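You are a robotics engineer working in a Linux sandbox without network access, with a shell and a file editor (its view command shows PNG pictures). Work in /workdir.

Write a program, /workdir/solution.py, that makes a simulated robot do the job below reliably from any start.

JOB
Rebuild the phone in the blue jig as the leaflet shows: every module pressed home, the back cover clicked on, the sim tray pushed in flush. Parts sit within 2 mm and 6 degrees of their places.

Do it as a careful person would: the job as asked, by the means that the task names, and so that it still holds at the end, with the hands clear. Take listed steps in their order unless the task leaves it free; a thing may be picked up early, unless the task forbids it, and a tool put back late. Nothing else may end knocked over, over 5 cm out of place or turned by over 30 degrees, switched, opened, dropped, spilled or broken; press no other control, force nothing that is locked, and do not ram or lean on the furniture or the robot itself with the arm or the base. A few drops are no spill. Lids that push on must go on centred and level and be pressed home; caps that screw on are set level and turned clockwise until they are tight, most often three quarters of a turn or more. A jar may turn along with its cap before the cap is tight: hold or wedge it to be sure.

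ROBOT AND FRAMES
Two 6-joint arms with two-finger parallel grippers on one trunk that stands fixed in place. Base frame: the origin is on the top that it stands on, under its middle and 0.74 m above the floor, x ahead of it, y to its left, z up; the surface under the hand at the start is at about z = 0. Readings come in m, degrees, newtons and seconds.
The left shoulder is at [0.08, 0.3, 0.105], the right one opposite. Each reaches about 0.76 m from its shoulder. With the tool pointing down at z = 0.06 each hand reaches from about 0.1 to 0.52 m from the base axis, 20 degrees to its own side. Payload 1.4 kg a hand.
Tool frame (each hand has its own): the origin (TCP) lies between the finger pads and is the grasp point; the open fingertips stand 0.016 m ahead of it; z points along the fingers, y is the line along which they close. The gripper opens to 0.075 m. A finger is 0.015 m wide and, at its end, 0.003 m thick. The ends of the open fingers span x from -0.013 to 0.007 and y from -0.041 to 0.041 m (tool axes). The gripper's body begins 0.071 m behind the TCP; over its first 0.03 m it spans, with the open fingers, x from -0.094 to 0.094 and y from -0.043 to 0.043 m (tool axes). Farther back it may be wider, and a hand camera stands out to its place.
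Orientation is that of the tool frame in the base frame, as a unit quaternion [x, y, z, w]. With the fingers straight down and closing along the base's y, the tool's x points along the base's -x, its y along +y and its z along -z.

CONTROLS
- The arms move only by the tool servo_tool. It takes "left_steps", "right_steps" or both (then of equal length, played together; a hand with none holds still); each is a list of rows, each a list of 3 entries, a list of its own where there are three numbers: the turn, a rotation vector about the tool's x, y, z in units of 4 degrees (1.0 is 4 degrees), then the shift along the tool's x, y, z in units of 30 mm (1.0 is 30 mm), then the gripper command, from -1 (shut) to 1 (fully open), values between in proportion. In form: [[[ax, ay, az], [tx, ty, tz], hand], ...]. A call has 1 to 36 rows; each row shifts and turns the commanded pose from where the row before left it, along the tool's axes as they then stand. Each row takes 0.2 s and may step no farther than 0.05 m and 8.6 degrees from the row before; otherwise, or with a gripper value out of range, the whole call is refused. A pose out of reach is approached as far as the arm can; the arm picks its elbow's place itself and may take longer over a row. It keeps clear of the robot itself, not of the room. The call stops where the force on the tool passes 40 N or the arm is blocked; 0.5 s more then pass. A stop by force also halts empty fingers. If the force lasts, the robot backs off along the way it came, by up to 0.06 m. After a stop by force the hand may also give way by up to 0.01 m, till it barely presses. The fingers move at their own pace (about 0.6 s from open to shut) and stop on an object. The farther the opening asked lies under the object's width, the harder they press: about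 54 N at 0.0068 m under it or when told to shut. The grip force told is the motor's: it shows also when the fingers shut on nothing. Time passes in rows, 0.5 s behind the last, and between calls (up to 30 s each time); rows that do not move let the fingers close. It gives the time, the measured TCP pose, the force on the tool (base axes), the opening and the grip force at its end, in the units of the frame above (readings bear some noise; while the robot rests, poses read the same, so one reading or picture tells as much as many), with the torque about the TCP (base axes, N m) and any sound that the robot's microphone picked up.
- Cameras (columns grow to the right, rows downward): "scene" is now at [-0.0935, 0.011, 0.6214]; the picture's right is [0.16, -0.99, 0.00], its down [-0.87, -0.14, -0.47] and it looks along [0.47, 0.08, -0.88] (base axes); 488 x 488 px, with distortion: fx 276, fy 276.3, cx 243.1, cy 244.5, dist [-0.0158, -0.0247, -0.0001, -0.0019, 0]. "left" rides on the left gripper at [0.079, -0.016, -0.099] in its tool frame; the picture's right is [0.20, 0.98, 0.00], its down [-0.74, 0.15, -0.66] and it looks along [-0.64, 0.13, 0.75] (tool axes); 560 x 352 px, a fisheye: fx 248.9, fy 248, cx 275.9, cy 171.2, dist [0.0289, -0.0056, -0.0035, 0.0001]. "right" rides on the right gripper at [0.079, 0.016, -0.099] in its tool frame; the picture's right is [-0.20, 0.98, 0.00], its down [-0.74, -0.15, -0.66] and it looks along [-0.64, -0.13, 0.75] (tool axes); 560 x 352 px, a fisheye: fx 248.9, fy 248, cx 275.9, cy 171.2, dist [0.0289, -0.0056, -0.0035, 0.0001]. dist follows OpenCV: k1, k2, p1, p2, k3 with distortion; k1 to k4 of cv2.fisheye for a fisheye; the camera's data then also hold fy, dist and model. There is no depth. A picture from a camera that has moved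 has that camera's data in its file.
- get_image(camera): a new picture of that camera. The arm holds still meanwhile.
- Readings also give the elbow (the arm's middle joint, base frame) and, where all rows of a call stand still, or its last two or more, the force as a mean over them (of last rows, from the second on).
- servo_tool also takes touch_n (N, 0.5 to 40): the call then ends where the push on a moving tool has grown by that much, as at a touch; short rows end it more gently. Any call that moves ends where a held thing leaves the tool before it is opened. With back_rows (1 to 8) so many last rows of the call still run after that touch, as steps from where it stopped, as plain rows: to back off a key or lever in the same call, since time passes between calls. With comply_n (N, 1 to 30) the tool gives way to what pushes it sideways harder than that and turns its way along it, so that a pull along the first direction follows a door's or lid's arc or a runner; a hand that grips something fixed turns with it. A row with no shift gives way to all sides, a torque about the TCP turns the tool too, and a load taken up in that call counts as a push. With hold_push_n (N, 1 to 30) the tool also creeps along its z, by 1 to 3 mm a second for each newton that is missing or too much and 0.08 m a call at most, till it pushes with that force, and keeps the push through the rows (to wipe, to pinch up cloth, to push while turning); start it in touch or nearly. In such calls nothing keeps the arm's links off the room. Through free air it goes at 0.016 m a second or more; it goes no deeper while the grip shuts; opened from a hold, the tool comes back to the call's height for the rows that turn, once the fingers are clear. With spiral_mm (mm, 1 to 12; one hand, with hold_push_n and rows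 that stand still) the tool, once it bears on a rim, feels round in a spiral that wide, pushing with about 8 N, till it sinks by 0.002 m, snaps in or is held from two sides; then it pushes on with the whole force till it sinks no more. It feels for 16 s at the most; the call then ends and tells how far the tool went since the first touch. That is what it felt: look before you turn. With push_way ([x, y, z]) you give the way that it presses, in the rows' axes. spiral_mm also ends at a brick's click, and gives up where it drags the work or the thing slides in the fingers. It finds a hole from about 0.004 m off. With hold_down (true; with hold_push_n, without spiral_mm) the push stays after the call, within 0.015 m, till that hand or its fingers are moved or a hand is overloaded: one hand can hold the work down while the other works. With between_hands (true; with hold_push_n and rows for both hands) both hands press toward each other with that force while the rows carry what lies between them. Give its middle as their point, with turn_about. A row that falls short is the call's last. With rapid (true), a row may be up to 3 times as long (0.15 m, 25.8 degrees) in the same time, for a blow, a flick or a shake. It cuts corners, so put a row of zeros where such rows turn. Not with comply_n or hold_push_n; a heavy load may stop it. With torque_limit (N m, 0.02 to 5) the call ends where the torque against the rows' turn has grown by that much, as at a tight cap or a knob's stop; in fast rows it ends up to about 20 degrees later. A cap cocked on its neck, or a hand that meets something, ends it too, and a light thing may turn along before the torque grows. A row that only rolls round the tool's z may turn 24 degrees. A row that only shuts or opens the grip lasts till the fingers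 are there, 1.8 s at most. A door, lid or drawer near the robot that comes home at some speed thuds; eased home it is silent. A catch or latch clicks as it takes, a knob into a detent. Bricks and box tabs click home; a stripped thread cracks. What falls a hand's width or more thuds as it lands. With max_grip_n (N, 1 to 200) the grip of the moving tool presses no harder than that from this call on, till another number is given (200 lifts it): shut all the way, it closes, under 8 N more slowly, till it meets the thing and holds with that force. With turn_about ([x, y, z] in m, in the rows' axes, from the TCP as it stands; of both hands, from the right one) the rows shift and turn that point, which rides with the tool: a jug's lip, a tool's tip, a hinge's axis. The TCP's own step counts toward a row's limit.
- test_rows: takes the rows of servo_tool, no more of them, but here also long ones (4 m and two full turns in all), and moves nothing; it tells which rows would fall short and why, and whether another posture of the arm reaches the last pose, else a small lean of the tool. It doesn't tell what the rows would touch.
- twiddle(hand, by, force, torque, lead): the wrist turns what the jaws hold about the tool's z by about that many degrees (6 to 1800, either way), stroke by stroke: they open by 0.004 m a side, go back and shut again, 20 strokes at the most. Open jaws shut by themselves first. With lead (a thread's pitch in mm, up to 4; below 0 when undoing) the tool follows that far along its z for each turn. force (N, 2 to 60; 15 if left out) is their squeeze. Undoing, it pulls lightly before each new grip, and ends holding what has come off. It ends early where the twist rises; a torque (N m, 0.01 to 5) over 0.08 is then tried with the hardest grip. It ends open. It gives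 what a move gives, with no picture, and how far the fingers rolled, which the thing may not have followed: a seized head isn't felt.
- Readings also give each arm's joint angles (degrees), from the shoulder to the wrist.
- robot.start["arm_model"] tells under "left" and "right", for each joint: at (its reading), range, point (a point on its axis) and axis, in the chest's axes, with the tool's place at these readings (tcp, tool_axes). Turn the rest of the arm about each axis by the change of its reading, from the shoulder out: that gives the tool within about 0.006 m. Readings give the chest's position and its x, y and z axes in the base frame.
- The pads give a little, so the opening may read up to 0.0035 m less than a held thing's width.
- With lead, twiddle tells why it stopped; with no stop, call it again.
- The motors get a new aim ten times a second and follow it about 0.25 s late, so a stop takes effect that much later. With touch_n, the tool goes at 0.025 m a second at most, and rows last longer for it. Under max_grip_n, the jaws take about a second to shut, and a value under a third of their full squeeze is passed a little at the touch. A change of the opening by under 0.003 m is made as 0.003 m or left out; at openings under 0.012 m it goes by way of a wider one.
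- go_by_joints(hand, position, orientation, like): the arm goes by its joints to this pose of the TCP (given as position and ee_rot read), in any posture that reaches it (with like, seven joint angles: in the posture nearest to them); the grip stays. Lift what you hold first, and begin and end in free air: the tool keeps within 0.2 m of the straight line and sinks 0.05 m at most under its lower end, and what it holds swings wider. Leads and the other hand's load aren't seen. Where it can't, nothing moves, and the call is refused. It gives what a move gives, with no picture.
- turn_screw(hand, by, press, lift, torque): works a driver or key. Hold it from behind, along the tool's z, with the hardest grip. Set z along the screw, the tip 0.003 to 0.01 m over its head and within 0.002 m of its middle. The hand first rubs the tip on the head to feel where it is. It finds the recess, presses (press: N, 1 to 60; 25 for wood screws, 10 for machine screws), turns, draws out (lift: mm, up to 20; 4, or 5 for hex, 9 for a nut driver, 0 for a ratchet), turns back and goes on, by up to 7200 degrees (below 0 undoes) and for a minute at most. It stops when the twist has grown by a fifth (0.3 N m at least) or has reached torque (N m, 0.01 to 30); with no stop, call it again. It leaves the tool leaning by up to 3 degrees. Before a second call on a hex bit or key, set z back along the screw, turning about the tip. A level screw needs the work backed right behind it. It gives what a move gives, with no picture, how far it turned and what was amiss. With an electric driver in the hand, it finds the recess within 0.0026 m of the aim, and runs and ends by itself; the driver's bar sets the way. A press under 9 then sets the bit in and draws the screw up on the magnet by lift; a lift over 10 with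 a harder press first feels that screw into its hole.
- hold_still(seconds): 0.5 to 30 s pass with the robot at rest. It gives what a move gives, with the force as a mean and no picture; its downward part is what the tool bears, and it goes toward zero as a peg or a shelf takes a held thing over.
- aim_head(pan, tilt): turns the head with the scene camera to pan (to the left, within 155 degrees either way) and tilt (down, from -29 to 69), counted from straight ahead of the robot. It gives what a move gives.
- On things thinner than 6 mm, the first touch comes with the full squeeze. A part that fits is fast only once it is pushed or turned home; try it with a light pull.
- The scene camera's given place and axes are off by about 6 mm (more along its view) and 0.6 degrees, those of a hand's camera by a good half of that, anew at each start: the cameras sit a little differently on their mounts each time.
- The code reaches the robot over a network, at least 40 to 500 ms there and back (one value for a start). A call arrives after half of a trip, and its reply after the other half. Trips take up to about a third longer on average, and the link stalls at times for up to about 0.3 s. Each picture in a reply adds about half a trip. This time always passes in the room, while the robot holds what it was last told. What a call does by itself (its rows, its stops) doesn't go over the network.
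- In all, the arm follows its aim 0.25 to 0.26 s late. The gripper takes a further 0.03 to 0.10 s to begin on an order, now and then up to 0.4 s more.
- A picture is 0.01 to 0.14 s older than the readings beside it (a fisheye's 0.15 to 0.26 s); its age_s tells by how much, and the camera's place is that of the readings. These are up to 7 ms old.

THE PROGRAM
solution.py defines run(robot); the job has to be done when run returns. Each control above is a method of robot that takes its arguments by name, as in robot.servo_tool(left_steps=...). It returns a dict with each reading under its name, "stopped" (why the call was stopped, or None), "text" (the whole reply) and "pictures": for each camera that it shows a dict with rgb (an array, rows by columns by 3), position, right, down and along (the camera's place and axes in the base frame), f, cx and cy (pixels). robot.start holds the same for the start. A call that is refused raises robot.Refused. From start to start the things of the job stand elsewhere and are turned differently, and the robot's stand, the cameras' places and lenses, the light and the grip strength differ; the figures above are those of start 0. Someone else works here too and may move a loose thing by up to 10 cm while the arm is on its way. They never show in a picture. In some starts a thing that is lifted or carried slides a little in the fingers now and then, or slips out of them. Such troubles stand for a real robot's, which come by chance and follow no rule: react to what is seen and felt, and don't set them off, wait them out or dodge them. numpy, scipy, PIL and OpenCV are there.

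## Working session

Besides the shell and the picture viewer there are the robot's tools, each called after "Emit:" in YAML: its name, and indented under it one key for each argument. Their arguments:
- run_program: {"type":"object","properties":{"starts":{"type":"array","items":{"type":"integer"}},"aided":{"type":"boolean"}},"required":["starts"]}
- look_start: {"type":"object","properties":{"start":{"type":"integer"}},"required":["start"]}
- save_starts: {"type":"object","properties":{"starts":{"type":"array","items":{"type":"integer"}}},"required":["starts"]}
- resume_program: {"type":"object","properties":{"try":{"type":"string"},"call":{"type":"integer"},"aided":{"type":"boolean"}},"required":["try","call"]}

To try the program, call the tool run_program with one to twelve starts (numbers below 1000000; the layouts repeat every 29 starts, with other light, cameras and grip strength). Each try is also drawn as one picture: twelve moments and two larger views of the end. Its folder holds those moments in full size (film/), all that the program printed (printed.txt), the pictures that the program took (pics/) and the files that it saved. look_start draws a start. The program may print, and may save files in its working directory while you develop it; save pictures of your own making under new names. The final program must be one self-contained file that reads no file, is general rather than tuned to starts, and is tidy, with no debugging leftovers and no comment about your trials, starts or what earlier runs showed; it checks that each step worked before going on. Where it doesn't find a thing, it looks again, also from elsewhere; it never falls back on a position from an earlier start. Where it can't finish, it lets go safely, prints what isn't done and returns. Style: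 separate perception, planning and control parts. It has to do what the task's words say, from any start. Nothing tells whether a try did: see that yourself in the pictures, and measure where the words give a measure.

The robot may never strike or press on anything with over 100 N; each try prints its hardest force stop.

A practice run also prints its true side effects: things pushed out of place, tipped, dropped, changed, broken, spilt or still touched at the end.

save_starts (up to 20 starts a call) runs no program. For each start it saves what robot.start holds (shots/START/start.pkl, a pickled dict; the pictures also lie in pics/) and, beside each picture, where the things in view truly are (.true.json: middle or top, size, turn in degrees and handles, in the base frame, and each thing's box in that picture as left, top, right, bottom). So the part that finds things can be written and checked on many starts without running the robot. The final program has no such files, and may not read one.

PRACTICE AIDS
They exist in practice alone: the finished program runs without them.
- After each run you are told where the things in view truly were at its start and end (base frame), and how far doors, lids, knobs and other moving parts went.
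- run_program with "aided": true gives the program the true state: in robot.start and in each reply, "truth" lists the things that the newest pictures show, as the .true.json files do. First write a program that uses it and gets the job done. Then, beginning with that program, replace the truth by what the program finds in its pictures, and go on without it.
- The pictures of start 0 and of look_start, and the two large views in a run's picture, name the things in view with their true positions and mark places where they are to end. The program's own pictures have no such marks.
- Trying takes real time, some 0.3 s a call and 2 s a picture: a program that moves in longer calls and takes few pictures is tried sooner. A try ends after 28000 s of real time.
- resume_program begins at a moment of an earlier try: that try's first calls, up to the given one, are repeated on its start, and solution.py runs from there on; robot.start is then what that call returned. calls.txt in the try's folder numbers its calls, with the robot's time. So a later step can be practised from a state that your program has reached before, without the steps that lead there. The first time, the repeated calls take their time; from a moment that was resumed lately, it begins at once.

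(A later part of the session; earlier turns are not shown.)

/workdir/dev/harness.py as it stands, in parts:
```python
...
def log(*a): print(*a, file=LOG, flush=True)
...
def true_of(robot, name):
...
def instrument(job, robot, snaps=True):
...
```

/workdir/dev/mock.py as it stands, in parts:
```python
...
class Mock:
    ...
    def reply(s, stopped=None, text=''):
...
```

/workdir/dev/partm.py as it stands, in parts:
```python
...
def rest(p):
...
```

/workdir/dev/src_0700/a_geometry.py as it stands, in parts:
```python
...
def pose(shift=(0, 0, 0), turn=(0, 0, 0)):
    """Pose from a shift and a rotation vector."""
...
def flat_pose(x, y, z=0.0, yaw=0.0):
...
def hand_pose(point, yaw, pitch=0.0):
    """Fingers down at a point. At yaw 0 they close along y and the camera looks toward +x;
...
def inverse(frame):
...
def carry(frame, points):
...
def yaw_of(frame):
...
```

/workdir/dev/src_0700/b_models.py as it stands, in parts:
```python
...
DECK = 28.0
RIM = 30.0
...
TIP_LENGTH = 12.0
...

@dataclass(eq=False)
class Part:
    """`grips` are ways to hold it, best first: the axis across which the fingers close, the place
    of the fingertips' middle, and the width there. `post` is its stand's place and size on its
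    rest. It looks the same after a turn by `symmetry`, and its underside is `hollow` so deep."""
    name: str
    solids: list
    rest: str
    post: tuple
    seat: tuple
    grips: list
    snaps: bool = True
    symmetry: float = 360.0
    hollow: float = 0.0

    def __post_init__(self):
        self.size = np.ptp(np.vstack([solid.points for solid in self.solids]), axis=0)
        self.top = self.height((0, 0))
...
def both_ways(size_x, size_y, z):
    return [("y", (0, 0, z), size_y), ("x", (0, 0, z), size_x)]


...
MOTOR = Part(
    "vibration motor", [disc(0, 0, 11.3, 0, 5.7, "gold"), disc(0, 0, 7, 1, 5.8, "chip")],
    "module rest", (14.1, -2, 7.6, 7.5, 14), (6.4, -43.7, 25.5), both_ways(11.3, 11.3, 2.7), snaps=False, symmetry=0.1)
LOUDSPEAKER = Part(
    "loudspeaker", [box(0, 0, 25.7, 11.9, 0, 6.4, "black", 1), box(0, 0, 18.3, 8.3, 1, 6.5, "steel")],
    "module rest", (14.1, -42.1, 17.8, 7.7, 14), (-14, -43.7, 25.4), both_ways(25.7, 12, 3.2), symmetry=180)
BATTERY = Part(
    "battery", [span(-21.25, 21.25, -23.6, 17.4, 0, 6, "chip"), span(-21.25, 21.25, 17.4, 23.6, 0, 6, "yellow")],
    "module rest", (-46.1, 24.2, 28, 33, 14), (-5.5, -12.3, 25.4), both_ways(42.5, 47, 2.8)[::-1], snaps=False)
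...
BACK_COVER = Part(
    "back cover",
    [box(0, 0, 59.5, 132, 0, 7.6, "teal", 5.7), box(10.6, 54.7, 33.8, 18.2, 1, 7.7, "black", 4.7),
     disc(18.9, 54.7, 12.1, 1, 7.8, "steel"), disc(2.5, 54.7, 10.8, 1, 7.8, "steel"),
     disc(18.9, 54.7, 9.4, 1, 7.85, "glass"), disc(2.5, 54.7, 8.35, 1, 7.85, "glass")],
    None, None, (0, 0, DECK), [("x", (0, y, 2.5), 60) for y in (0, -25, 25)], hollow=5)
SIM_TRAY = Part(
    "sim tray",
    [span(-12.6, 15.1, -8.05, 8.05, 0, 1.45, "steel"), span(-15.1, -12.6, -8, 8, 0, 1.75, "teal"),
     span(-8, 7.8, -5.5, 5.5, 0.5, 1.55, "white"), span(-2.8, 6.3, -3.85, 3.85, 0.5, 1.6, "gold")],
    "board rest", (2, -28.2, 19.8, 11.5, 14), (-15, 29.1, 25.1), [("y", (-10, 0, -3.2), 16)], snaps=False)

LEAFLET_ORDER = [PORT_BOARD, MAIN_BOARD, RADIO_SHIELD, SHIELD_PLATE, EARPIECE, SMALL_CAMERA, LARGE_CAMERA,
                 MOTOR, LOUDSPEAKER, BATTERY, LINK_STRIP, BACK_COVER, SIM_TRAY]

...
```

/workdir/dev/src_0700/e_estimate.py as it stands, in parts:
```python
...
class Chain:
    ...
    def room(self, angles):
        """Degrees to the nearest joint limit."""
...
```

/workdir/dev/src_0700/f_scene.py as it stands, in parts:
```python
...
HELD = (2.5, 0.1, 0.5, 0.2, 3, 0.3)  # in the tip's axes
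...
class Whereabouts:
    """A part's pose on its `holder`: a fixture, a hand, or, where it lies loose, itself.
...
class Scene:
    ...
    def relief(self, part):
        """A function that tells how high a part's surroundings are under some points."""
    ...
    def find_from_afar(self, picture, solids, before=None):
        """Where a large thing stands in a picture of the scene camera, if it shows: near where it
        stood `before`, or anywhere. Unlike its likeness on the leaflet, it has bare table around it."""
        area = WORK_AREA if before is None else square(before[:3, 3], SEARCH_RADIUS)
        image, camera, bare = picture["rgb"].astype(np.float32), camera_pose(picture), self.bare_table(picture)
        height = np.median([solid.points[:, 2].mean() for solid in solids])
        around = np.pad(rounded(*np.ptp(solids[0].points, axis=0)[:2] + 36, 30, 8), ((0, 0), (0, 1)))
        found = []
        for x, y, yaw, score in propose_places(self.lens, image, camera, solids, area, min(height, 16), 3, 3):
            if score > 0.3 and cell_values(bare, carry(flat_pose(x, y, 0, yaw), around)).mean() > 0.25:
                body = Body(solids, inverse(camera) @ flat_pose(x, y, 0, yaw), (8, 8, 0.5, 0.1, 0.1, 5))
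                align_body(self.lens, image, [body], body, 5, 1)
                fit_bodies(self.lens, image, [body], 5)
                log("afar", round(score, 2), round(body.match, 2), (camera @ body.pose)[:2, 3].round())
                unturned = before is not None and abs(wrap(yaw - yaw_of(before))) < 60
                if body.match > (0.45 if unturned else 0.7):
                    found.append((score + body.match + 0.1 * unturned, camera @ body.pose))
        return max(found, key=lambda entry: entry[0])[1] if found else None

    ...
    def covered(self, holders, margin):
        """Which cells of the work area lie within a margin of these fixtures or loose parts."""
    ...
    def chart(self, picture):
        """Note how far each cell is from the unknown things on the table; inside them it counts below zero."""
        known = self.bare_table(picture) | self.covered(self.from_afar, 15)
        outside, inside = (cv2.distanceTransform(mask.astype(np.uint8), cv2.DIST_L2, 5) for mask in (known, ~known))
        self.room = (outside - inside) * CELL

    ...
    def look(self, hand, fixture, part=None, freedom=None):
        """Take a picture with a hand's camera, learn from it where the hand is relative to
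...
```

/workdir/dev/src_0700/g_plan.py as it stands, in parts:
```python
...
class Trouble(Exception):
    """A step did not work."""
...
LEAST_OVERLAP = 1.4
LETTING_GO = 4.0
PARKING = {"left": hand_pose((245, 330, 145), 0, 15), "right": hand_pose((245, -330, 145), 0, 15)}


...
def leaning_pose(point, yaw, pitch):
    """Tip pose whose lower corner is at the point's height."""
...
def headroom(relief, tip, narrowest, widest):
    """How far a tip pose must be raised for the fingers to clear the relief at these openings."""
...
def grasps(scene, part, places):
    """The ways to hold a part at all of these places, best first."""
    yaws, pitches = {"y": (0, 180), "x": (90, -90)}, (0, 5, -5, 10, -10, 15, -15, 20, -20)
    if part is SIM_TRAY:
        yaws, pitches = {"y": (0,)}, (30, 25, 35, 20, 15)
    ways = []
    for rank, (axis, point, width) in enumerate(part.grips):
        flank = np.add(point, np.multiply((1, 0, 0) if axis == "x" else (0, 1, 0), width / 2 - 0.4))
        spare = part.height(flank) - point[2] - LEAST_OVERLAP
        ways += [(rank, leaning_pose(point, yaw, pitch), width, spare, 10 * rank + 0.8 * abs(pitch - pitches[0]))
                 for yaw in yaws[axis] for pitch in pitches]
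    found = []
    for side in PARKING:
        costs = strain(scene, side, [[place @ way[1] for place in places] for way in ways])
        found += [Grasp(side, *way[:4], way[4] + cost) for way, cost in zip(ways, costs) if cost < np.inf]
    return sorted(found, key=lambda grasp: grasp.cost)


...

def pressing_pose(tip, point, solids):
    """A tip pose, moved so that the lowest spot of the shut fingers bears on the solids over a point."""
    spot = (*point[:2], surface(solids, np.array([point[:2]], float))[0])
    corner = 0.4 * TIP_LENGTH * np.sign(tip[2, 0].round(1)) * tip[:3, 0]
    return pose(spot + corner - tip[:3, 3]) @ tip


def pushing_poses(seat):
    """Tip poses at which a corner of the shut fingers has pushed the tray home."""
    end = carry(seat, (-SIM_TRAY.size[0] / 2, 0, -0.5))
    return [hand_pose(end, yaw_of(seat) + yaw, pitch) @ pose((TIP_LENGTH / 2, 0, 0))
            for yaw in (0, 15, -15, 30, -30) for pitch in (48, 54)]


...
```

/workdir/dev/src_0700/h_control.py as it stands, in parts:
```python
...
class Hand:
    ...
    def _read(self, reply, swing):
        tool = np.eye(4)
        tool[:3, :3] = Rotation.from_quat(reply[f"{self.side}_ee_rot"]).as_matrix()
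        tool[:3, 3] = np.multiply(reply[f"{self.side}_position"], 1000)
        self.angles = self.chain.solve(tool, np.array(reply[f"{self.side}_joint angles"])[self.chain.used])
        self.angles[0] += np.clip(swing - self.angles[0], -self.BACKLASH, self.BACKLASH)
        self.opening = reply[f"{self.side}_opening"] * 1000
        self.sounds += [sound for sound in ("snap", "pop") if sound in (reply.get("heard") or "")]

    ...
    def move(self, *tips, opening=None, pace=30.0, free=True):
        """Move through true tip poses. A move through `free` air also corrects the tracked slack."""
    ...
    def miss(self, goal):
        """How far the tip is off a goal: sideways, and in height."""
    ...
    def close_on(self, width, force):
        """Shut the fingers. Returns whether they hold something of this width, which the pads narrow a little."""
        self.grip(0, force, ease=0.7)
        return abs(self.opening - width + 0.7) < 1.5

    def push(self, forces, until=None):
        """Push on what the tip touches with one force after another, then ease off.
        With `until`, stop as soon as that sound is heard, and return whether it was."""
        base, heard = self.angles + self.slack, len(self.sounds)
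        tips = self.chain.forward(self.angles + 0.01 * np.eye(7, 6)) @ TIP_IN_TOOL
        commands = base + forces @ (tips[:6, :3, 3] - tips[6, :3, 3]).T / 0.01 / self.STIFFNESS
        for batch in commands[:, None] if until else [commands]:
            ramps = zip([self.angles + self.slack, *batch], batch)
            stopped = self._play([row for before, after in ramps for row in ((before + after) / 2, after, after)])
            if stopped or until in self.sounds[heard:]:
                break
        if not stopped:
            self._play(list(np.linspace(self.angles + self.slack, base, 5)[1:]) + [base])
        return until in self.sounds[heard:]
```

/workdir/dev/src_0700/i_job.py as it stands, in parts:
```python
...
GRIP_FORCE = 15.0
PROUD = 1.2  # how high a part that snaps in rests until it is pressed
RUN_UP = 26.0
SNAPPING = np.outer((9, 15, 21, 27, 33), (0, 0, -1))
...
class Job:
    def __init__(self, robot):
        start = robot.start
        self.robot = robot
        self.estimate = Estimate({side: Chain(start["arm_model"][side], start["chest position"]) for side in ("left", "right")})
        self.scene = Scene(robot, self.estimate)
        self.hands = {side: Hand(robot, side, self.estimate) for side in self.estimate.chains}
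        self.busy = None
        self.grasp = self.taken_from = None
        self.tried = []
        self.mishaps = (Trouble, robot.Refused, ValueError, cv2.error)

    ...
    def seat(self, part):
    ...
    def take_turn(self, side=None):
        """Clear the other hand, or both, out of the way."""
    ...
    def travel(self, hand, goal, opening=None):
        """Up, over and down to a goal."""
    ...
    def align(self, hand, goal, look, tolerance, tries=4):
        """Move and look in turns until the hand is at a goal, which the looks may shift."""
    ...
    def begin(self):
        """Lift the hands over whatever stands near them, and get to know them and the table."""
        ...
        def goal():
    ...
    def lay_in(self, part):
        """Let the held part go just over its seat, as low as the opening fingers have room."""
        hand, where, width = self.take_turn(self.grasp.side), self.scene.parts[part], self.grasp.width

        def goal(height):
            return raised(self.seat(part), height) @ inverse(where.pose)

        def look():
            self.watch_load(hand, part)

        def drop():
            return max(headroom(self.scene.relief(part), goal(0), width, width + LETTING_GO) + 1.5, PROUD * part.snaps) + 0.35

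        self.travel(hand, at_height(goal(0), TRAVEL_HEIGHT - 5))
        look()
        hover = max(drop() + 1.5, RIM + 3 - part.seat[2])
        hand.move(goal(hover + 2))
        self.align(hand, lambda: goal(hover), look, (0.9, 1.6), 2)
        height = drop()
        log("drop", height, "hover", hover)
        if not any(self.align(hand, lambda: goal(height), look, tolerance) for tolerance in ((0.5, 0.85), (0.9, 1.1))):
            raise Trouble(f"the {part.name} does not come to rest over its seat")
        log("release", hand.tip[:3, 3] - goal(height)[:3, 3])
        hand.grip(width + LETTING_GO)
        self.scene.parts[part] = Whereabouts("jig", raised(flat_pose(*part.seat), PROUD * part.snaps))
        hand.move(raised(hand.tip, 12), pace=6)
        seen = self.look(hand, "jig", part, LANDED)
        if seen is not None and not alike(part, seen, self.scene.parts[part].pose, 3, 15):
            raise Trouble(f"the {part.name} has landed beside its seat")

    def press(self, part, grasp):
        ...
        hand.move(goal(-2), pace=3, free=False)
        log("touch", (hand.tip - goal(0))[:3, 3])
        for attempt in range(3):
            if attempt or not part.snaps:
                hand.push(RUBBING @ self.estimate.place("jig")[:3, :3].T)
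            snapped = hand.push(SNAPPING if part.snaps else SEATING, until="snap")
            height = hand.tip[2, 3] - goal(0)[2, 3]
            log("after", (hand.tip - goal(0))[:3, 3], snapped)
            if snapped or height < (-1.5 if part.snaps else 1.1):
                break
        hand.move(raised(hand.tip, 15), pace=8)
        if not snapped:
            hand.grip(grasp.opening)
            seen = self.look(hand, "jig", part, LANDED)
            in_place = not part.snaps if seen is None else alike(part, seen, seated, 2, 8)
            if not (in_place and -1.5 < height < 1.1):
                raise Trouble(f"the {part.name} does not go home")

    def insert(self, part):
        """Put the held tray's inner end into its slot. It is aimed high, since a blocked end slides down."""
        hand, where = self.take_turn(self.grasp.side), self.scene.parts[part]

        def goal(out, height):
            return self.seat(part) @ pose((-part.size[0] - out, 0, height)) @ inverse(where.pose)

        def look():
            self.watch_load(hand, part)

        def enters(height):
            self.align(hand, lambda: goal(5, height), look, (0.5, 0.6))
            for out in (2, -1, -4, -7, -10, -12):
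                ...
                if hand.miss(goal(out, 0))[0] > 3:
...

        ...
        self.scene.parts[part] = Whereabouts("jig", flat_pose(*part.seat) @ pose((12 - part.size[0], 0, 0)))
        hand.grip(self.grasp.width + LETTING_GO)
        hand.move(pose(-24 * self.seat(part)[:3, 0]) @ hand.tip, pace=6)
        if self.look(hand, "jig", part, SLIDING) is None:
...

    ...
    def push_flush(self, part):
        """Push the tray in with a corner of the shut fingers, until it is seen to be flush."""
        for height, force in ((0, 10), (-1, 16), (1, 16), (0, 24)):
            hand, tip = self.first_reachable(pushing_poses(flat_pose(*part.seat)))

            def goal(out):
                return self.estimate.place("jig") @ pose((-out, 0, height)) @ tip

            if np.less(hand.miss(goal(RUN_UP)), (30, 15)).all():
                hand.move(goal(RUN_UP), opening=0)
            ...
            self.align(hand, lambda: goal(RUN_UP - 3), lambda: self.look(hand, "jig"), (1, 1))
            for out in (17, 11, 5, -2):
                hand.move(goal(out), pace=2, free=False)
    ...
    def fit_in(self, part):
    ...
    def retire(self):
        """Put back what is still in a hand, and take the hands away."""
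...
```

Emit:
run_program:
  starts: [1,3,6,7]
  aided: true

```text
start 1: the program crashed; ended at 172 s after 126 calls; force stops 0; side effects: none; picture: runs/032_start1/film.png
truly, at the start (base frame, m): earpiece middle [0.404, 0.253, 0.017], turned -88.0 degrees; vibration motor middle [0.353, -0.192, 0.017], turned -74.0 degrees; phone battery middle [0.288, -0.184, 0.017], turned -74.0 degrees; loaded sim tray middle [0.347, 0.225, 0.015], turned -88.0 degrees; main board middle [0.299, 0.282, 0.016], turned -88.0 degrees; shield plate middle [0.29, 0.224, 0.015], turned -88.0 degrees; radio shield middle [0.406, 0.215, 0.015], turned -88.0 degrees; large camera middle [0.361, 0.29, 0.018], turned -88.0 degrees; small camera middle [0.403, 0.291, 0.018], turned -88.0 degrees; port board middle [0.307, -0.247, 0.016], turned -74.0 degrees; loudspeaker middle [0.364, -0.231, 0.017], turned -74.0 degrees; link strip middle [0.395, -0.174, 0.017], turned -74.0 degrees; back cover middle [0.416, 0.036, 0.004], turned -89.0 degrees; board rest middle [0.344, 0.253, 0.008], turned -88.0 degrees; thumb nut middle [0.418, 0.39, 0.015], turned 90.0 degrees; beeper middle [0.362, 0.394, 0.014], turned -90.0 degrees
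truly, at the end (base frame, m): earpiece middle [0.404, 0.253, 0.017], turned -88.0 degrees; vibration motor middle [0.325, -0.024, 0.028], turned -82.0 degrees; phone battery middle [0.288, -0.184, 0.017], turned -74.0 degrees; loaded sim tray middle [0.347, 0.225, 0.015], turned -88.0 degrees; main board middle [0.299, 0.282, 0.016], turned -88.0 degrees; shield plate middle [0.29, 0.224, 0.015], turned -88.0 degrees; radio shield middle [0.406, 0.215, 0.015], turned -88.0 degrees; large camera middle [0.361, 0.29, 0.018], turned -88.0 degrees; small camera middle [0.403, 0.291, 0.018], turned -88.0 degrees; port board middle [0.307, -0.247, 0.016], turned -74.0 degrees; loudspeaker middle [0.304, -0.024, 0.028], turned -90.0 degrees; link strip middle [0.395, -0.174, 0.017], turned -74.0 degrees; back cover middle [0.416, 0.036, 0.004], turned -89.0 degrees; open phone frame middle [0.318, 0.02, 0.026], turned -90.0 degrees; socket clamp middle [0.272, 0.408, 0.016], turned -90.0 degrees; coin battery middle [0.332, 0.394, 0.016], turned -90.0 degrees
Traceback (most recent call last):
  File "solution.py", line 1867, in run
    try: main(robot)
         ~~~~^^^^^^^
  File "solution.py", line 1930, in main
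    log('KICK drop', a, b, c, mot(), tz)
                              ~~~^^
  File "solution.py", line 1910, in mot
    t = true_of(robot, 'vibration motor'); return (t[1], t[2])
                                                   ~^^^
TypeError: 'NoneType' object is not subscriptable

start 3: the program ran to its end; ended at 275 s after 230 calls; force stops 0; side effects: none; picture: runs/032_start3/film.png
truly, at the start (base frame, m): earpiece middle [0.358, 0.204, 0.017], turned -82.0 degrees; vibration motor middle [0.366, -0.199, 0.017], turned -86.0 degrees; phone battery middle [0.305, -0.177, 0.017], turned -86.0 degrees; loaded sim tray middle [0.304, 0.17, 0.015], turned -82.0 degrees; main board middle [0.25, 0.221, 0.016], turned -82.0 degrees; shield plate middle [0.248, 0.163, 0.015], turned -82.0 degrees; radio shield middle [0.363, 0.166, 0.015], turned -82.0 degrees; large camera middle [0.311, 0.236, 0.018], turned -82.0 degrees; small camera middle [0.353, 0.241, 0.018], turned -82.0 degrees; port board middle [0.31, -0.243, 0.016], turned -86.0 degrees; loudspeaker middle [0.369, -0.239, 0.017], turned -86.0 degrees; link strip middle [0.412, -0.19, 0.017], turned -86.0 degrees; back cover middle [0.178, -0.081, 0.004], turned -83.0 degrees; thumb nut middle [0.418, 0.39, 0.015], turned 90.0 degrees; beeper middle [0.362, 0.394, 0.014], turned -90.0 degrees; coin battery middle [0.332, 0.394, 0.016], turned -90.0 degrees
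truly, at the end (base frame, m): phone battery middle [0.305, -0.177, 0.017], turned -86.0 degrees; loaded sim tray middle [0.304, 0.17, 0.015], turned -82.0 degrees; main board middle [0.25, 0.221, 0.016], turned -82.0 degrees; shield plate middle [0.248, 0.163, 0.015], turned -82.0 degrees; radio shield middle [0.363, 0.166, 0.015], turned -82.0 degrees; port board middle [0.31, -0.243, 0.016], turned -86.0 degrees; link strip middle [0.412, -0.19, 0.017], turned -86.0 degrees; back cover middle [0.318, 0.02, 0.031], turned -90.0 degrees; socket clamp middle [0.272, 0.408, 0.016], turned -90.0 degrees; coin battery middle [0.332, 0.394, 0.016], turned -90.0 degrees; chip rest middle [0.308, 0.44, 0.01], turned -90.0 degrees; processor middle [0.266, 0.48, 0.017], turned -90.0 degrees; flash drive middle [0.324, 0.458, 0.016], turned -90.0 degrees; board rest middle [0.298, 0.198, 0.008], turned -82.0 degrees; module rest middle [0.352, -0.198, 0.007], turned -86.0 degrees; thumb nut middle [0.418, 0.39, 0.015], turned 90.0 degrees

start 6: the program crashed; ended at 161 s after 131 calls; force stops 0; side effects: none; picture: runs/032_start6/film.png
truly, at the start (base frame, m): earpiece middle [0.29, 0.242, 0.017], turned -71.0 degrees; phone battery middle [0.139, -0.156, 0.017], turned -73.0 degrees; loaded sim tray middle [0.244, 0.198, 0.015], turned -71.0 degrees; main board middle [0.181, 0.237, 0.016], turned -71.0 degrees; shield plate middle [0.191, 0.179, 0.015], turned -71.0 degrees; radio shield middle [0.303, 0.206, 0.015], turned -71.0 degrees; large camera middle [0.238, 0.264, 0.018], turned -71.0 degrees; small camera middle [0.278, 0.278, 0.018], turned -71.0 degrees; port board middle [0.16, -0.218, 0.016], turned -73.0 degrees;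 loudspeaker middle [0.216, -0.201, 0.017], turned -73.0 degrees; link strip middle [0.246, -0.143, 0.017], turned -73.0 degrees; back cover middle [0.415, 0.139, 0.004], turned -83.0 degrees; thumb nut middle [0.368, 0.39, 0.015], turned 90.0 degrees; thumb nut middle [0.428, 0.39, 0.015], turned 90.0 degrees; beeper middle [0.312, 0.394, 0.014], turned -90.0 degrees; coin battery middle [0.282, 0.394, 0.016], turned -90.0 degrees
truly, at the end (base frame, m): earpiece middle [0.29, 0.242, 0.017], turned -71.0 degrees; vibration motor middle [0.274, -0.023, 0.028], turned -82.0 degrees; phone battery middle [0.139, -0.156, 0.017], turned -73.0 degrees; loaded sim tray middle [0.244, 0.198, 0.015], turned -71.0 degrees; main board middle [0.181, 0.237, 0.016], turned -71.0 degrees; shield plate middle [0.191, 0.179, 0.015], turned -71.0 degrees; radio shield middle [0.303, 0.206, 0.015], turned -71.0 degrees; large camera middle [0.238, 0.264, 0.018], turned -71.0 degrees; small camera middle [0.278, 0.278, 0.018], turned -71.0 degrees; port board middle [0.16, -0.218, 0.016], turned -73.0 degrees; loudspeaker middle [0.254, -0.024, 0.028], turned -90.0 degrees; link strip middle [0.246, -0.143, 0.017], turned -73.0 degrees; back cover middle [0.415, 0.139, 0.004], turned -83.0 degrees; open phone frame middle [0.268, 0.02, 0.026], turned -90.0 degrees; socket clamp middle [0.222, 0.408, 0.016], turned -90.0 degrees; coin battery middle [0.282, 0.394, 0.016], turned -90.0 degrees
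Traceback (most recent call last):
  File "solution.py", line 1867, in run
    try: main(robot)
         ~~~~^^^^^^^
  File "solution.py", line 1930, in main
    log('KICK drop', a, b, c, mot(), tz)
                              ~~~^^
  File "solution.py", line 1910, in mot
    t = true_of(robot, 'vibration motor'); return (t[1], t[2])
                                                   ~^^^
TypeError: 'NoneType' object is not subscriptable

start 7: the program ran to its end; ended at 284 s after 233 calls; force stops 0; side effects: none; picture: runs/032_start7/film.png
truly, at the start (base frame, m): earpiece middle [0.383, 0.307, 0.017], turned -124.0 degrees; vibration motor middle [0.369, -0.035, 0.017], turned -86.0 degrees; phone battery middle [0.308, -0.013, 0.017], turned -86.0 degrees; loaded sim tray middle [0.32, 0.318, 0.015], turned -124.0 degrees; main board middle [0.314, 0.392, 0.016], turned -124.0 degrees; shield plate middle [0.273, 0.349, 0.015], turned -124.0 degrees; radio shield middle [0.362, 0.276, 0.015], turned -124.0 degrees; large camera middle [0.369, 0.362, 0.018], turned -124.0 degrees; small camera middle [0.404, 0.339, 0.018], turned -124.0 degrees; port board middle [0.313, -0.079, 0.016], turned -86.0 degrees; loudspeaker middle [0.372, -0.075, 0.017], turned -86.0 degrees; link strip middle [0.415, -0.026, 0.017], turned -86.0 degrees; back cover middle [0.443, 0.123, 0.004], turned 54.0 degrees; board rest middle [0.334, 0.342, 0.008], turned -124.0 degrees; open phone frame middle [0.318, 0.12, 0.026], turned -90.0 degrees; thumb nut middle [0.418, 0.49, 0.015], turned 90.0 degrees
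truly, at the end (base frame, m): phone battery middle [0.308, -0.013, 0.017], turned -86.0 degrees; loaded sim tray middle [0.32, 0.318, 0.015], turned -124.0 degrees; main board middle [0.314, 0.392, 0.016], turned -124.0 degrees; shield plate middle [0.273, 0.349, 0.015], turned -124.0 degrees; radio shield middle [0.362, 0.276, 0.015], turned -124.0 degrees; port board middle [0.313, -0.079, 0.016], turned -86.0 degrees; link strip middle [0.415, -0.026, 0.017], turned -86.0 degrees; back cover middle [0.318, 0.12, 0.031], turned -90.0 degrees; board rest middle [0.334, 0.342, 0.008], turned -124.0 degrees; socket clamp middle [0.272, 0.508, 0.016], turned -90.0 degrees; open phone frame middle [0.318, 0.12, 0.026], turned -90.0 degrees; chip rest middle [0.308, 0.54, 0.01], turned -90.0 degrees; flash drive middle [0.324, 0.558, 0.016], turned -90.0 degrees; hard disk middle [0.36, 0.57, 0.056], turned 0.0 degrees; processor middle [0.266, 0.58, 0.017], turned -90.0 degrees; yellow cloth middle [0.274, -0.621, 0.003], its own corners [[0.094, -0.467, 0.003], [0.12, -0.788, 0.003], [0.443, -0.769, 0.003], [0.417, -0.447, 0.003]], 100% lying open
```

```bash
cd /workdir && grep -h KICK runs/032_start*/log.txt | sed -e 's/array//g' -e 's/\[ */[/g' -e 's/  */ /g' -e 's/ t0//g' -e 's/ d0\/0//g' | cut -c1-220; for s in 1 6; do python dev/hist.py 032_start$s motor 8; done
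```

```text
KICK loudspeaker 5.5 z5.7(34) [-0.2 -0.6] | z6.6(35) [-0.5 -0.7] | z5.3(33) [-0.1 -0.1] | z6.3(34) [0.4 -0.4] | z4.9(33) [0. -0.4]
KICK loudspeaker 4.5 z3.7(32) [-0.1 0.1] | z4.4(32) [0.7 -0.1] | z5.8(34) [-0.1 0.4] | z4.3(32) [0.5 -0.4] | z3.7(32) [-0.9 -0. ]
KICK loudspeaker 3.5 z3.9(32) [-0. -0.4] | z3.8(32) [0.4 -0.1] | z1.9(30) [-0.3 -0.6] d8/0 | z3.3(31) [0.7 0.2] | z4.0(32) [0.3 0.4]
KICK loudspeaker 2.5 z3.7(32) [0.9 0.4] | z1.4(29) [-0.2 -0.3] | z2.1(30) [-0.5 -0.2] | z3.1(31) [0.1 -0.3] | z3.8(32) [0.3 1. ]
KICK loudspeaker 1.5 z1.3(29) [-0.1 0.3] | z2.7(31) [0. 0.3] | z1.1(29) [0.1 0.2] | z1.0(29) [0.3 -0. ] | z1.9(30) [0.2 0.1]
KICK loudspeaker 5.5 z3.3(31) [-0.2 -1. ] | z6.5(35) [1.2 1.9] | z4.2(32) [-0.8 -0.3] | z5.8(34) [0.5 -0.1] | z6.0(34) [0.4 0.4]
KICK loudspeaker 4.5 z4.5(33) [-0.1 0.2] | z3.3(31) [-0.5 0.7] | z5.1(33) [0.4 0.3] | z6.2(34) [0.1 0.5] | z5.9(34) [0.3 1.1]
KICK loudspeaker 3.5 z3.9(32) [-0.5 -1. ] | z4.1(33) [1. 0.4] | z3.5(32) [0.1 0.1] | z4.2(32) [0.2 0.2] | z3.7(32) [0.6 0.6]
KICK loudspeaker 2.5 z3.1(31) [0.7 0.5] | z1.8(30) [0. 0.3] d1/0 | z1.4(29) [-0.3 -0.4] d0/-1 | z1.8(30) [-0.5 -0.1] | z3.7(32) [-0.1 -0.2]
KICK loudspeaker 1.5 z2.8(31) [0.1 -0.1] d-3/0 | z1.3(30) [0.4 0.8] d-1/0 | z1.0(29) [0. 0.3] d1/0 | z2.2(30) [0.3 0. ] d-1/0 | z1.5(30) [-0.1 0.2]
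KICK drop (-4.0, 0) (-4.0, 0) (-4.0, 0) (-4.0, 0) (([304., -24., 29.]), 0.0, 0, ([26., 32.]))
KICK back cover 4 z4.5(34) [-0.5 0.9] d1/0 | z4.0(33) [-0.4 0.7] d-4/0 | z4.3(34) [-0.5 0.9] d-6/0 | z3.8(33) [-0.3 0.1] | z4.4(34) [-0.7 0.8]
KICK back cover 3 z3.9(33) [-0.6 0.2] | z3.6(33) [-0.1 0.6] d3/0 | z2.9(33) [-0. 0.4] d-2/0 | z3.6(33) [-0.3 1. ] d1/0 | z3.4(33) [0.2 -0.1] d-3/0 t13
KICK back cover 2 z3.8(33) [-0.1 0.9] d-1/0 t13 | z2.9(33) [-0.2 -0.5] d-1/0 t13 | z2.9(33) [0.6 0. ] t13 | z3.0(33) [-0.3 0.6] d1/0 t16 | z2.7(33) [0.3 0.1] t14
KICK back cover 1 z3.1(33) [0.1 0.3] t14 | z2.5(33) [0. 0.5] t14 | z2.7(33) [-0.5 -0. ] d-1/0 t15 | z2.8(33) [1.2 -1.4] d1/-1 t15 | z2.8(33) [0.6 -1.6] t15
KICK drop (-18.0, 13) (-18.0, 13) (-18.0, 13) (-18.0, 13) (([318., 20., 33.]), 0.0, 0, ([29., 36.]))
KICK loudspeaker 5.5 z5.9(33) [0.1 0.3] | z6.1(34) [0.8 -0. ] | z5.0(32) [0.1 -0.4] | z4.7(32) [-0.4 -0.8] | z6.0(34) [0. 0.3]
KICK loudspeaker 4.5 z3.9(32) [-0.1 -0.1] | z5.9(34) [0.6 0.2] | z5.1(33) [-0.6 -1. ] | z4.7(32) [-0.2 -0.2] | z3.2(30) [0.1 -0.6] d4/0
KICK loudspeaker 3.5 z3.0(30) [0.1 -0.1] | z3.6(31) [-0.1 0.8] | z3.6(31) [0.4 -0.4] | z2.5(30) [0. -0.7] d-1/0 | z4.0(32) [-0.5 -0. ]
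KICK loudspeaker 2.5 z3.0(31) [-0.2 -0.2] d-1/0 | z3.3(31) [-0.4 -0.5] | z2.5(30) [0.2 -0.1] d-2/0 | z2.8(30) [0.3 -0.2] | z2.5(30) [0.4 -0.7]
KICK loudspeaker 1.5 z1.4(29) [0.1 -0.2] d5/0 t13 | z2.7(30) [0.8 0.6] d2/0 | z1.6(29) [0.1 0.5] d1/0 | z1.4(29) [-0.8 -0.6] | z1.4(29) [-0. -0.8]
KICK loudspeaker 5.5 z5.9(34) [0.2 -0.4] | z5.4(33) [0.7 0.6] | z5.5(33) [0.1 -0.4] | z5.0(33) [0.4 0.1] | z5.2(33) [-0.5 -0. ]
KICK loudspeaker 4.5 z6.5(34) [0.5 1.2] | z5.1(33) [-0. 0.1] | z1.3(29) [-0. -0.3] | z3.7(32) [0.2 -0.2] | z3.4(31) [-0.1 -0.6]
KICK loudspeaker 3.5 z4.1(32) [0. -0.1] | z4.5(32) [0.4 -0.1] | z4.5(33) [0.5 0.4] | z4.2(32) [0.4 0.6] | z2.0(30) [-0.2 -0.3]
KICK loudspeaker 2.5 z1.4(29) [0.1 -0.4] | z1.3(30) [-0.4 -0.6] | z2.5(30) [-0.2 -0.1] | z1.5(29) [-0.3 -0. ] | z1.7(29) [-0.4 0. ]
KICK loudspeaker 1.5 z1.4(29) [0.1 -0.7] | z1.4(29) [-0.2 0.1] | z3.8(32) [0.5 0.5] | z4.8(33) [1.1 1.7] | z1.3(29) [0.4 0. ]
KICK drop (0.0, 0) (0.0, 0) (0.0, 0) (0.0, 0) (([303., 77., 29.]), 0.0, 0, ([26., 32.]))
KICK back cover 4 z2.4(34) [-0.8 -0.1] | z2.4(34) [-0.2 -0.2] | z5.2(37) [1.4 -0.9] | z4.1(36) [0.2 -0.1] | z4.5(36) [-0. 0.3]
KICK back cover 3 z3.9(36) [-0. 0.6] | z3.7(36) [0.5 -0.1] | z2.4(34) [1.2 -0.7] d6/0 | z4.0(36) [0.4 -0.5] | z2.9(35) [-0.3 0.5]
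KICK back cover 2 z1.3(33) [-0.4 0. ] d3/0 | z1.1(33) [0.4 0.2] d1/0 | z2.3(34) [0.9 -1.1] d1/0 | z2.3(34) [0.7 -0.8] | z1.5(33) [0.5 -0.3] d-5/0
KICK back cover 1 z1.7(33) [0.4 0.2] | z1.9(34) [-0.2 -0.1] | z1.2(33) [-0.3 -0.3] d1/0 | z1.2(33) [0.2 -0.1] | z1.1(33) [0.4 -0.4] d3/0
KICK drop (10.0, 0) (10.0, 0) (10.0, 0) (10.0, 0) (([318., 120., 33.]), 0.0, 0, ([29., 36.]))
032_start1 #28 (325, -24, 28) y-90 t0; #35 (324, -23, 27) y-90 t1; #36 (324, -23, 28) y-90 t0; #37 (324, -23, 27) y-90 t1; #39 (324, -23, 28) y-90 t0; #88 (325, -24, 28) y-82 t0; #106 (325, -23, 28) y-82 t0; #110 (325, -24, 28) y-82 t0
032_start6 #97 (274, -23, 28) y-88 t0; #101 (275, -23, 28) y-90 t0; #106 (274, -23, 28) y-90 t0; #107 (275, -25, 29) y-85 t13; #109 (275, -23, 28) y-83 t0; #110 (274, -23, 28) y-83 t0; #111 (275, -23, 28) y-82 t0; #113 (274, -23, 28) y-82 t0
```

```bash
cd /workdir
python - <<'E'
import re
def sub(f,a,b,n=1):
    s=open(f).read(); assert s.count(a)>=1,(f,a); open(f,'w').write(s.replace(a,b) if n==0 else s.replace(a,b,n))
B='src/b_models.py'
sub(B,'''@dataclass(eq=False)
class Part:
    """`grips` are ways to hold it, best first: the axis across which the fingers close, the place
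    of the fingertips' middle, and the width there. `post` is its stand's place and size on its
    rest. It looks the same after a turn by `symmetry`, and its underside is `hollow` so deep."""''','''@dataclass
class Grip:
    """A way to hold a part: the hand's yaws, the place of the fingertips' middle,
    the part's width there, and the pitches that the hand may have, best first."""
    yaws: tuple
    point: tuple
    width: float
    pitches: tuple = (0, 5, -5, 10, -10, 15, -15, 20, -20)


ACROSS_X, ACROSS_Y = (90, -90), (0, 180)


@dataclass(eq=False)
class Part:
    """`grips` are listed best first. `post` is its stand's place and size on its rest.
    It looks the same after a turn by `symmetry`, and its underside is `hollow` so deep."""''')
sub(B,'''[("y", (0, 0, z), size_y), ("x", (0, 0, z), size_x)]''','''[Grip(ACROSS_Y, (0, 0, z), size_y), Grip(ACROSS_X, (0, 0, z), size_x)]''')
sub(B,'''[("y", (-10, 0, -3.2), 16)], snaps=False)''','''
    [Grip((0,), (-10, 0, -3.2), 16, (30, 25, 35)), Grip((0,), (-12.5, 0, -2.4), 16, (20, 15)),
     Grip((0,), (-14.5, 0, -1.4), 16, (10, 5, 0))], snaps=False)''')
sub(B,'''25.1), \n''','''25.1),\n''')
sub(B,'("y", ','Grip(ACROSS_Y, ',0); sub(B,'("x", ','Grip(ACROSS_X, ',0)
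sub(B,'MOTOR, LOUDSPEAKER, BATTERY','LOUDSPEAKER, MOTOR, BATTERY')
G='src/g_plan.py'
s=open(G).read(); a=s.index('    yaws, pitches = {"y"'); b=s.index('    found = []\n    for side in PARKING:\n        costs')
s=s[:a]+'''    ways = []
    for rank, grip in enumerate(part.grips):
        flank = carry(flat_pose(*grip.point, grip.yaws[0]), (0, grip.width / 2 - 0.4, 0))
        spare = part.height(flank) - grip.point[2] - LEAST_OVERLAP
        ways += [(rank, leaning_pose(grip.point, yaw, pitch), grip.width, spare, 10 * rank + 0.8 * abs(pitch - grip.pitches[0]))
                 for yaw in grip.yaws for pitch in grip.pitches]
'''+s[b:]
open(G,'w').write(s)
sub(G,'''    """Tip poses at which a corner of the shut fingers has pushed the tray home."""
    end = carry(seat, (-SIM_TRAY.size[0] / 2, 0, -0.5))
    return [hand_pose(end, yaw_of(seat) + yaw, pitch) @ pose((TIP_LENGTH / 2, 0, 0))
            for yaw in (0, 15, -15, 30, -30) for pitch in (48, 54)]''','''    """Tip poses at which the back of the shut fingers, held upright, has pushed the tray home."""
    end = carry(seat, (-SIM_TRAY.size[0] / 2, 0, -3.5))
    return [hand_pose(end, yaw_of(seat) + yaw, pitch) @ pose((TIP_LENGTH / 2, 0, 0))
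            for pitch in (46, 50) for yaw in (0, 15, -15, 30, -30)]''')
sub(G,'''def pressing_pose(''','''def release_height(part, grasp, tip, relief):
    """How far over its seat to let a part go, so that neither it nor the opening fingers knock on the phone."""
    touching = max(DECK - part.seat[2], PROUD * part.snaps)
    return max(headroom(relief, tip, grasp.width, grasp.width + LETTING_GO) + 2.3, touching + 2 + part.size.max() / 70)


def pressing_pose(''')
sub(G,'LETTING_GO = 4.0\n','LETTING_GO = 4.0\nPROUD = 1.2  # how high a part that snaps in rests until it is pressed\n')
F='src/f_scene.py'
sub(F,'self.covered(self.from_afar, 15)','self.covered(filter(self.solids_of, self.from_afar), 15)')
H='src/h_control.py'
sub(H,'''        self.opening = reply[f"{self.side}_opening"] * 1000
''','''        self.opening, self.squeeze = reply[f"{self.side}_opening"] * 1000, reply[f"{self.side}_grip_force"]
''')
sub(H,'''        self.grip(0, force, ease=0.7)
        return''','''        for ease in (0.7, 0, 0):
            self.grip(0, force, ease)
            if self.squeeze > force / 3:
                break
        return''')
sub(H,'''        With `until`, stop as soon as that sound is heard, and return whether it was."""''','''        With `until`, stop as soon as that sound is heard, and return whether it was the last one."""''')
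sub(H,'''        return until in self.sounds[heard:]''','''        return self.sounds[heard:][-1:] == [until]''')
J='src/i_job.py'
sub(J,'PROUD = 1.2  # how high a part that snaps in rests until it is pressed\nRUN_UP = 26.0','RUN_UP = 24.0')
sub(J,'(Trouble, robot.Refused, ValueError, cv2.error)','(Trouble, robot.Refused, ValueError, LookupError, cv2.error)')
sub(J,'''        """Let the held part go just over its seat, as low as the opening fingers have room."""
        hand, where, width = self.take_turn(self.grasp.side), self.scene.parts[part], self.grasp.width
''','''        """Let the held part go just over its seat."""
        hand, where = self.take_turn(self.grasp.side), self.scene.parts[part]
''')
sub(J,'''            return max(headroom(self.scene.relief(part), goal(0), width, width + LETTING_GO) + 1.5, PROUD * part.snaps) + 0.35
''','''            return release_height(part, self.grasp, goal(0), self.scene.relief(part))
''')
sub(J,'hover = max(drop() + 1.5, RIM + 3 - part.seat[2])','hover = max(drop() + 1.5, RIM + 3.5 - part.seat[2])')
sub(J,'((0.5, 0.85), (0.9, 1.1))','((0.5, 1.25), (0.9, 1.5))')
sub(J,'hand.grip(width + LETTING_GO)','hand.grip(self.grasp.width + LETTING_GO)')
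sub(J,"if snapped or height < (-1.5 if part.snaps else 1.1):","if snapped or height < (-2 if part.snaps else 1.1):")
sub(J,"if not (in_place and -1.5 < height < 1.1):","if not (in_place and -2 < height < 1.4):")
s=open(J).read(); a=s.index('        def enters(height):'); b=s.index('        hand.grip(self.grasp.width + LETTING_GO)\n        hand.move(pose(-24')
s=s[:a]+'''        def depth():
            return (inverse(self.seat(part)) @ hand.tip @ where.pose)[0, 3] + part.size[0]

        def enters(height):
            self.align(hand, lambda: goal(5, height), look, (0.5, 0.6))
            for out in range(2, -21, -3):
                hand.move(goal(out, height if out > -5 else 0.4), pace=2, free=False)
                log("insert", out, (hand.tip - goal(out, 0))[:3, 3])
                if depth() > 14.5 or depth() + out < -4.2:
                    break
            return depth() > 8 and hand.miss(goal(0, 0))[1] < 2.2

        self.travel(hand, goal(14, 2))
        look()
        if not any(enters(height) for height in (1, 1.8, 1.4, 2.5, 0.3, 1.8)):
            hand.move(goal(14, 2), pace=6)
            raise Trouble(f"the {part.name} does not go into its slot")
        self.scene.parts[part] = Whereabouts("jig", flat_pose(*part.seat) @ pose((depth() - part.size[0], 0, 0)))
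'''+s[b:]
open(J,'w').write(s)
sub(J,'''        """Push the tray in with a corner of the shut fingers, until it is seen to be flush."""
        for height, force in ((0, 10), (-1, 16), (1, 16), (0, 24)):''','''        """Push the tray in with the shut fingers until it is seen to be flush. They rise a little
        as they push, since pressing the tray down would lever the phone out of the jig."""
        for height, force in ((0, 10), (2, 16), (3.5, 16), (3, 24)):''')
sub(J,'pose((-out, 0, height)) @ tip\n\n            if np.less','pose((-out, 0, height - out / 15)) @ tip\n\n            if np.less')
sub(J,'for out in (17, 11, 5, -2):','for out in (15, 9, 3, -2):')
E
cat > dev/exp18.py <<'E'
def main(robot):
    job = Job(robot); instrument(job, robot, False); job.begin()
    def mot():
        t = true_of(robot, 'vibration motor'); return t and (t[0][2], t[1], t[2])
    for part in (LOUDSPEAKER, MOTOR, BATTERY, BACK_COVER, SIM_TRAY):
        try: job.fit_in(part)
        except Trouble as t: log('STOPPED', t)
        log('RESULT', part.name, true_of(robot, part.name), true_of(robot, 'phone frame'), 'motor', mot())
    job.retire()
E
./build.sh exp18 && sed -n '/^SIM_TRAY/,/^LEAF/p' src/b_models.py
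```

```text
SIM_TRAY = Part(
    "sim tray",
    [span(-12.6, 15.1, -8.05, 8.05, 0, 1.45, "steel"), span(-15.1, -12.6, -8, 8, 0, 1.75, "teal"),
     span(-8, 7.8, -5.5, 5.5, 0.5, 1.55, "white"), span(-2.8, 6.3, -3.85, 3.85, 0.5, 1.6, "gold")],
    "board rest", (2, -28.2, 19.8, 11.5, 14), (-15, 29.1, 25.1),
    [Grip((0,), (-10, 0, -3.2), 16, (30, 25, 35)), Grip((0,), (-12.5, 0, -2.4), 16, (20, 15)),
     Grip((0,), (-14.5, 0, -1.4), 16, (10, 5, 0))], snaps=False)

LEAFLET_ORDER = [PORT_BOARD, MAIN_BOARD, RADIO_SHIELD, SHIELD_PLATE, EARPIECE, SMALL_CAMERA, LARGE_CAMERA,
```

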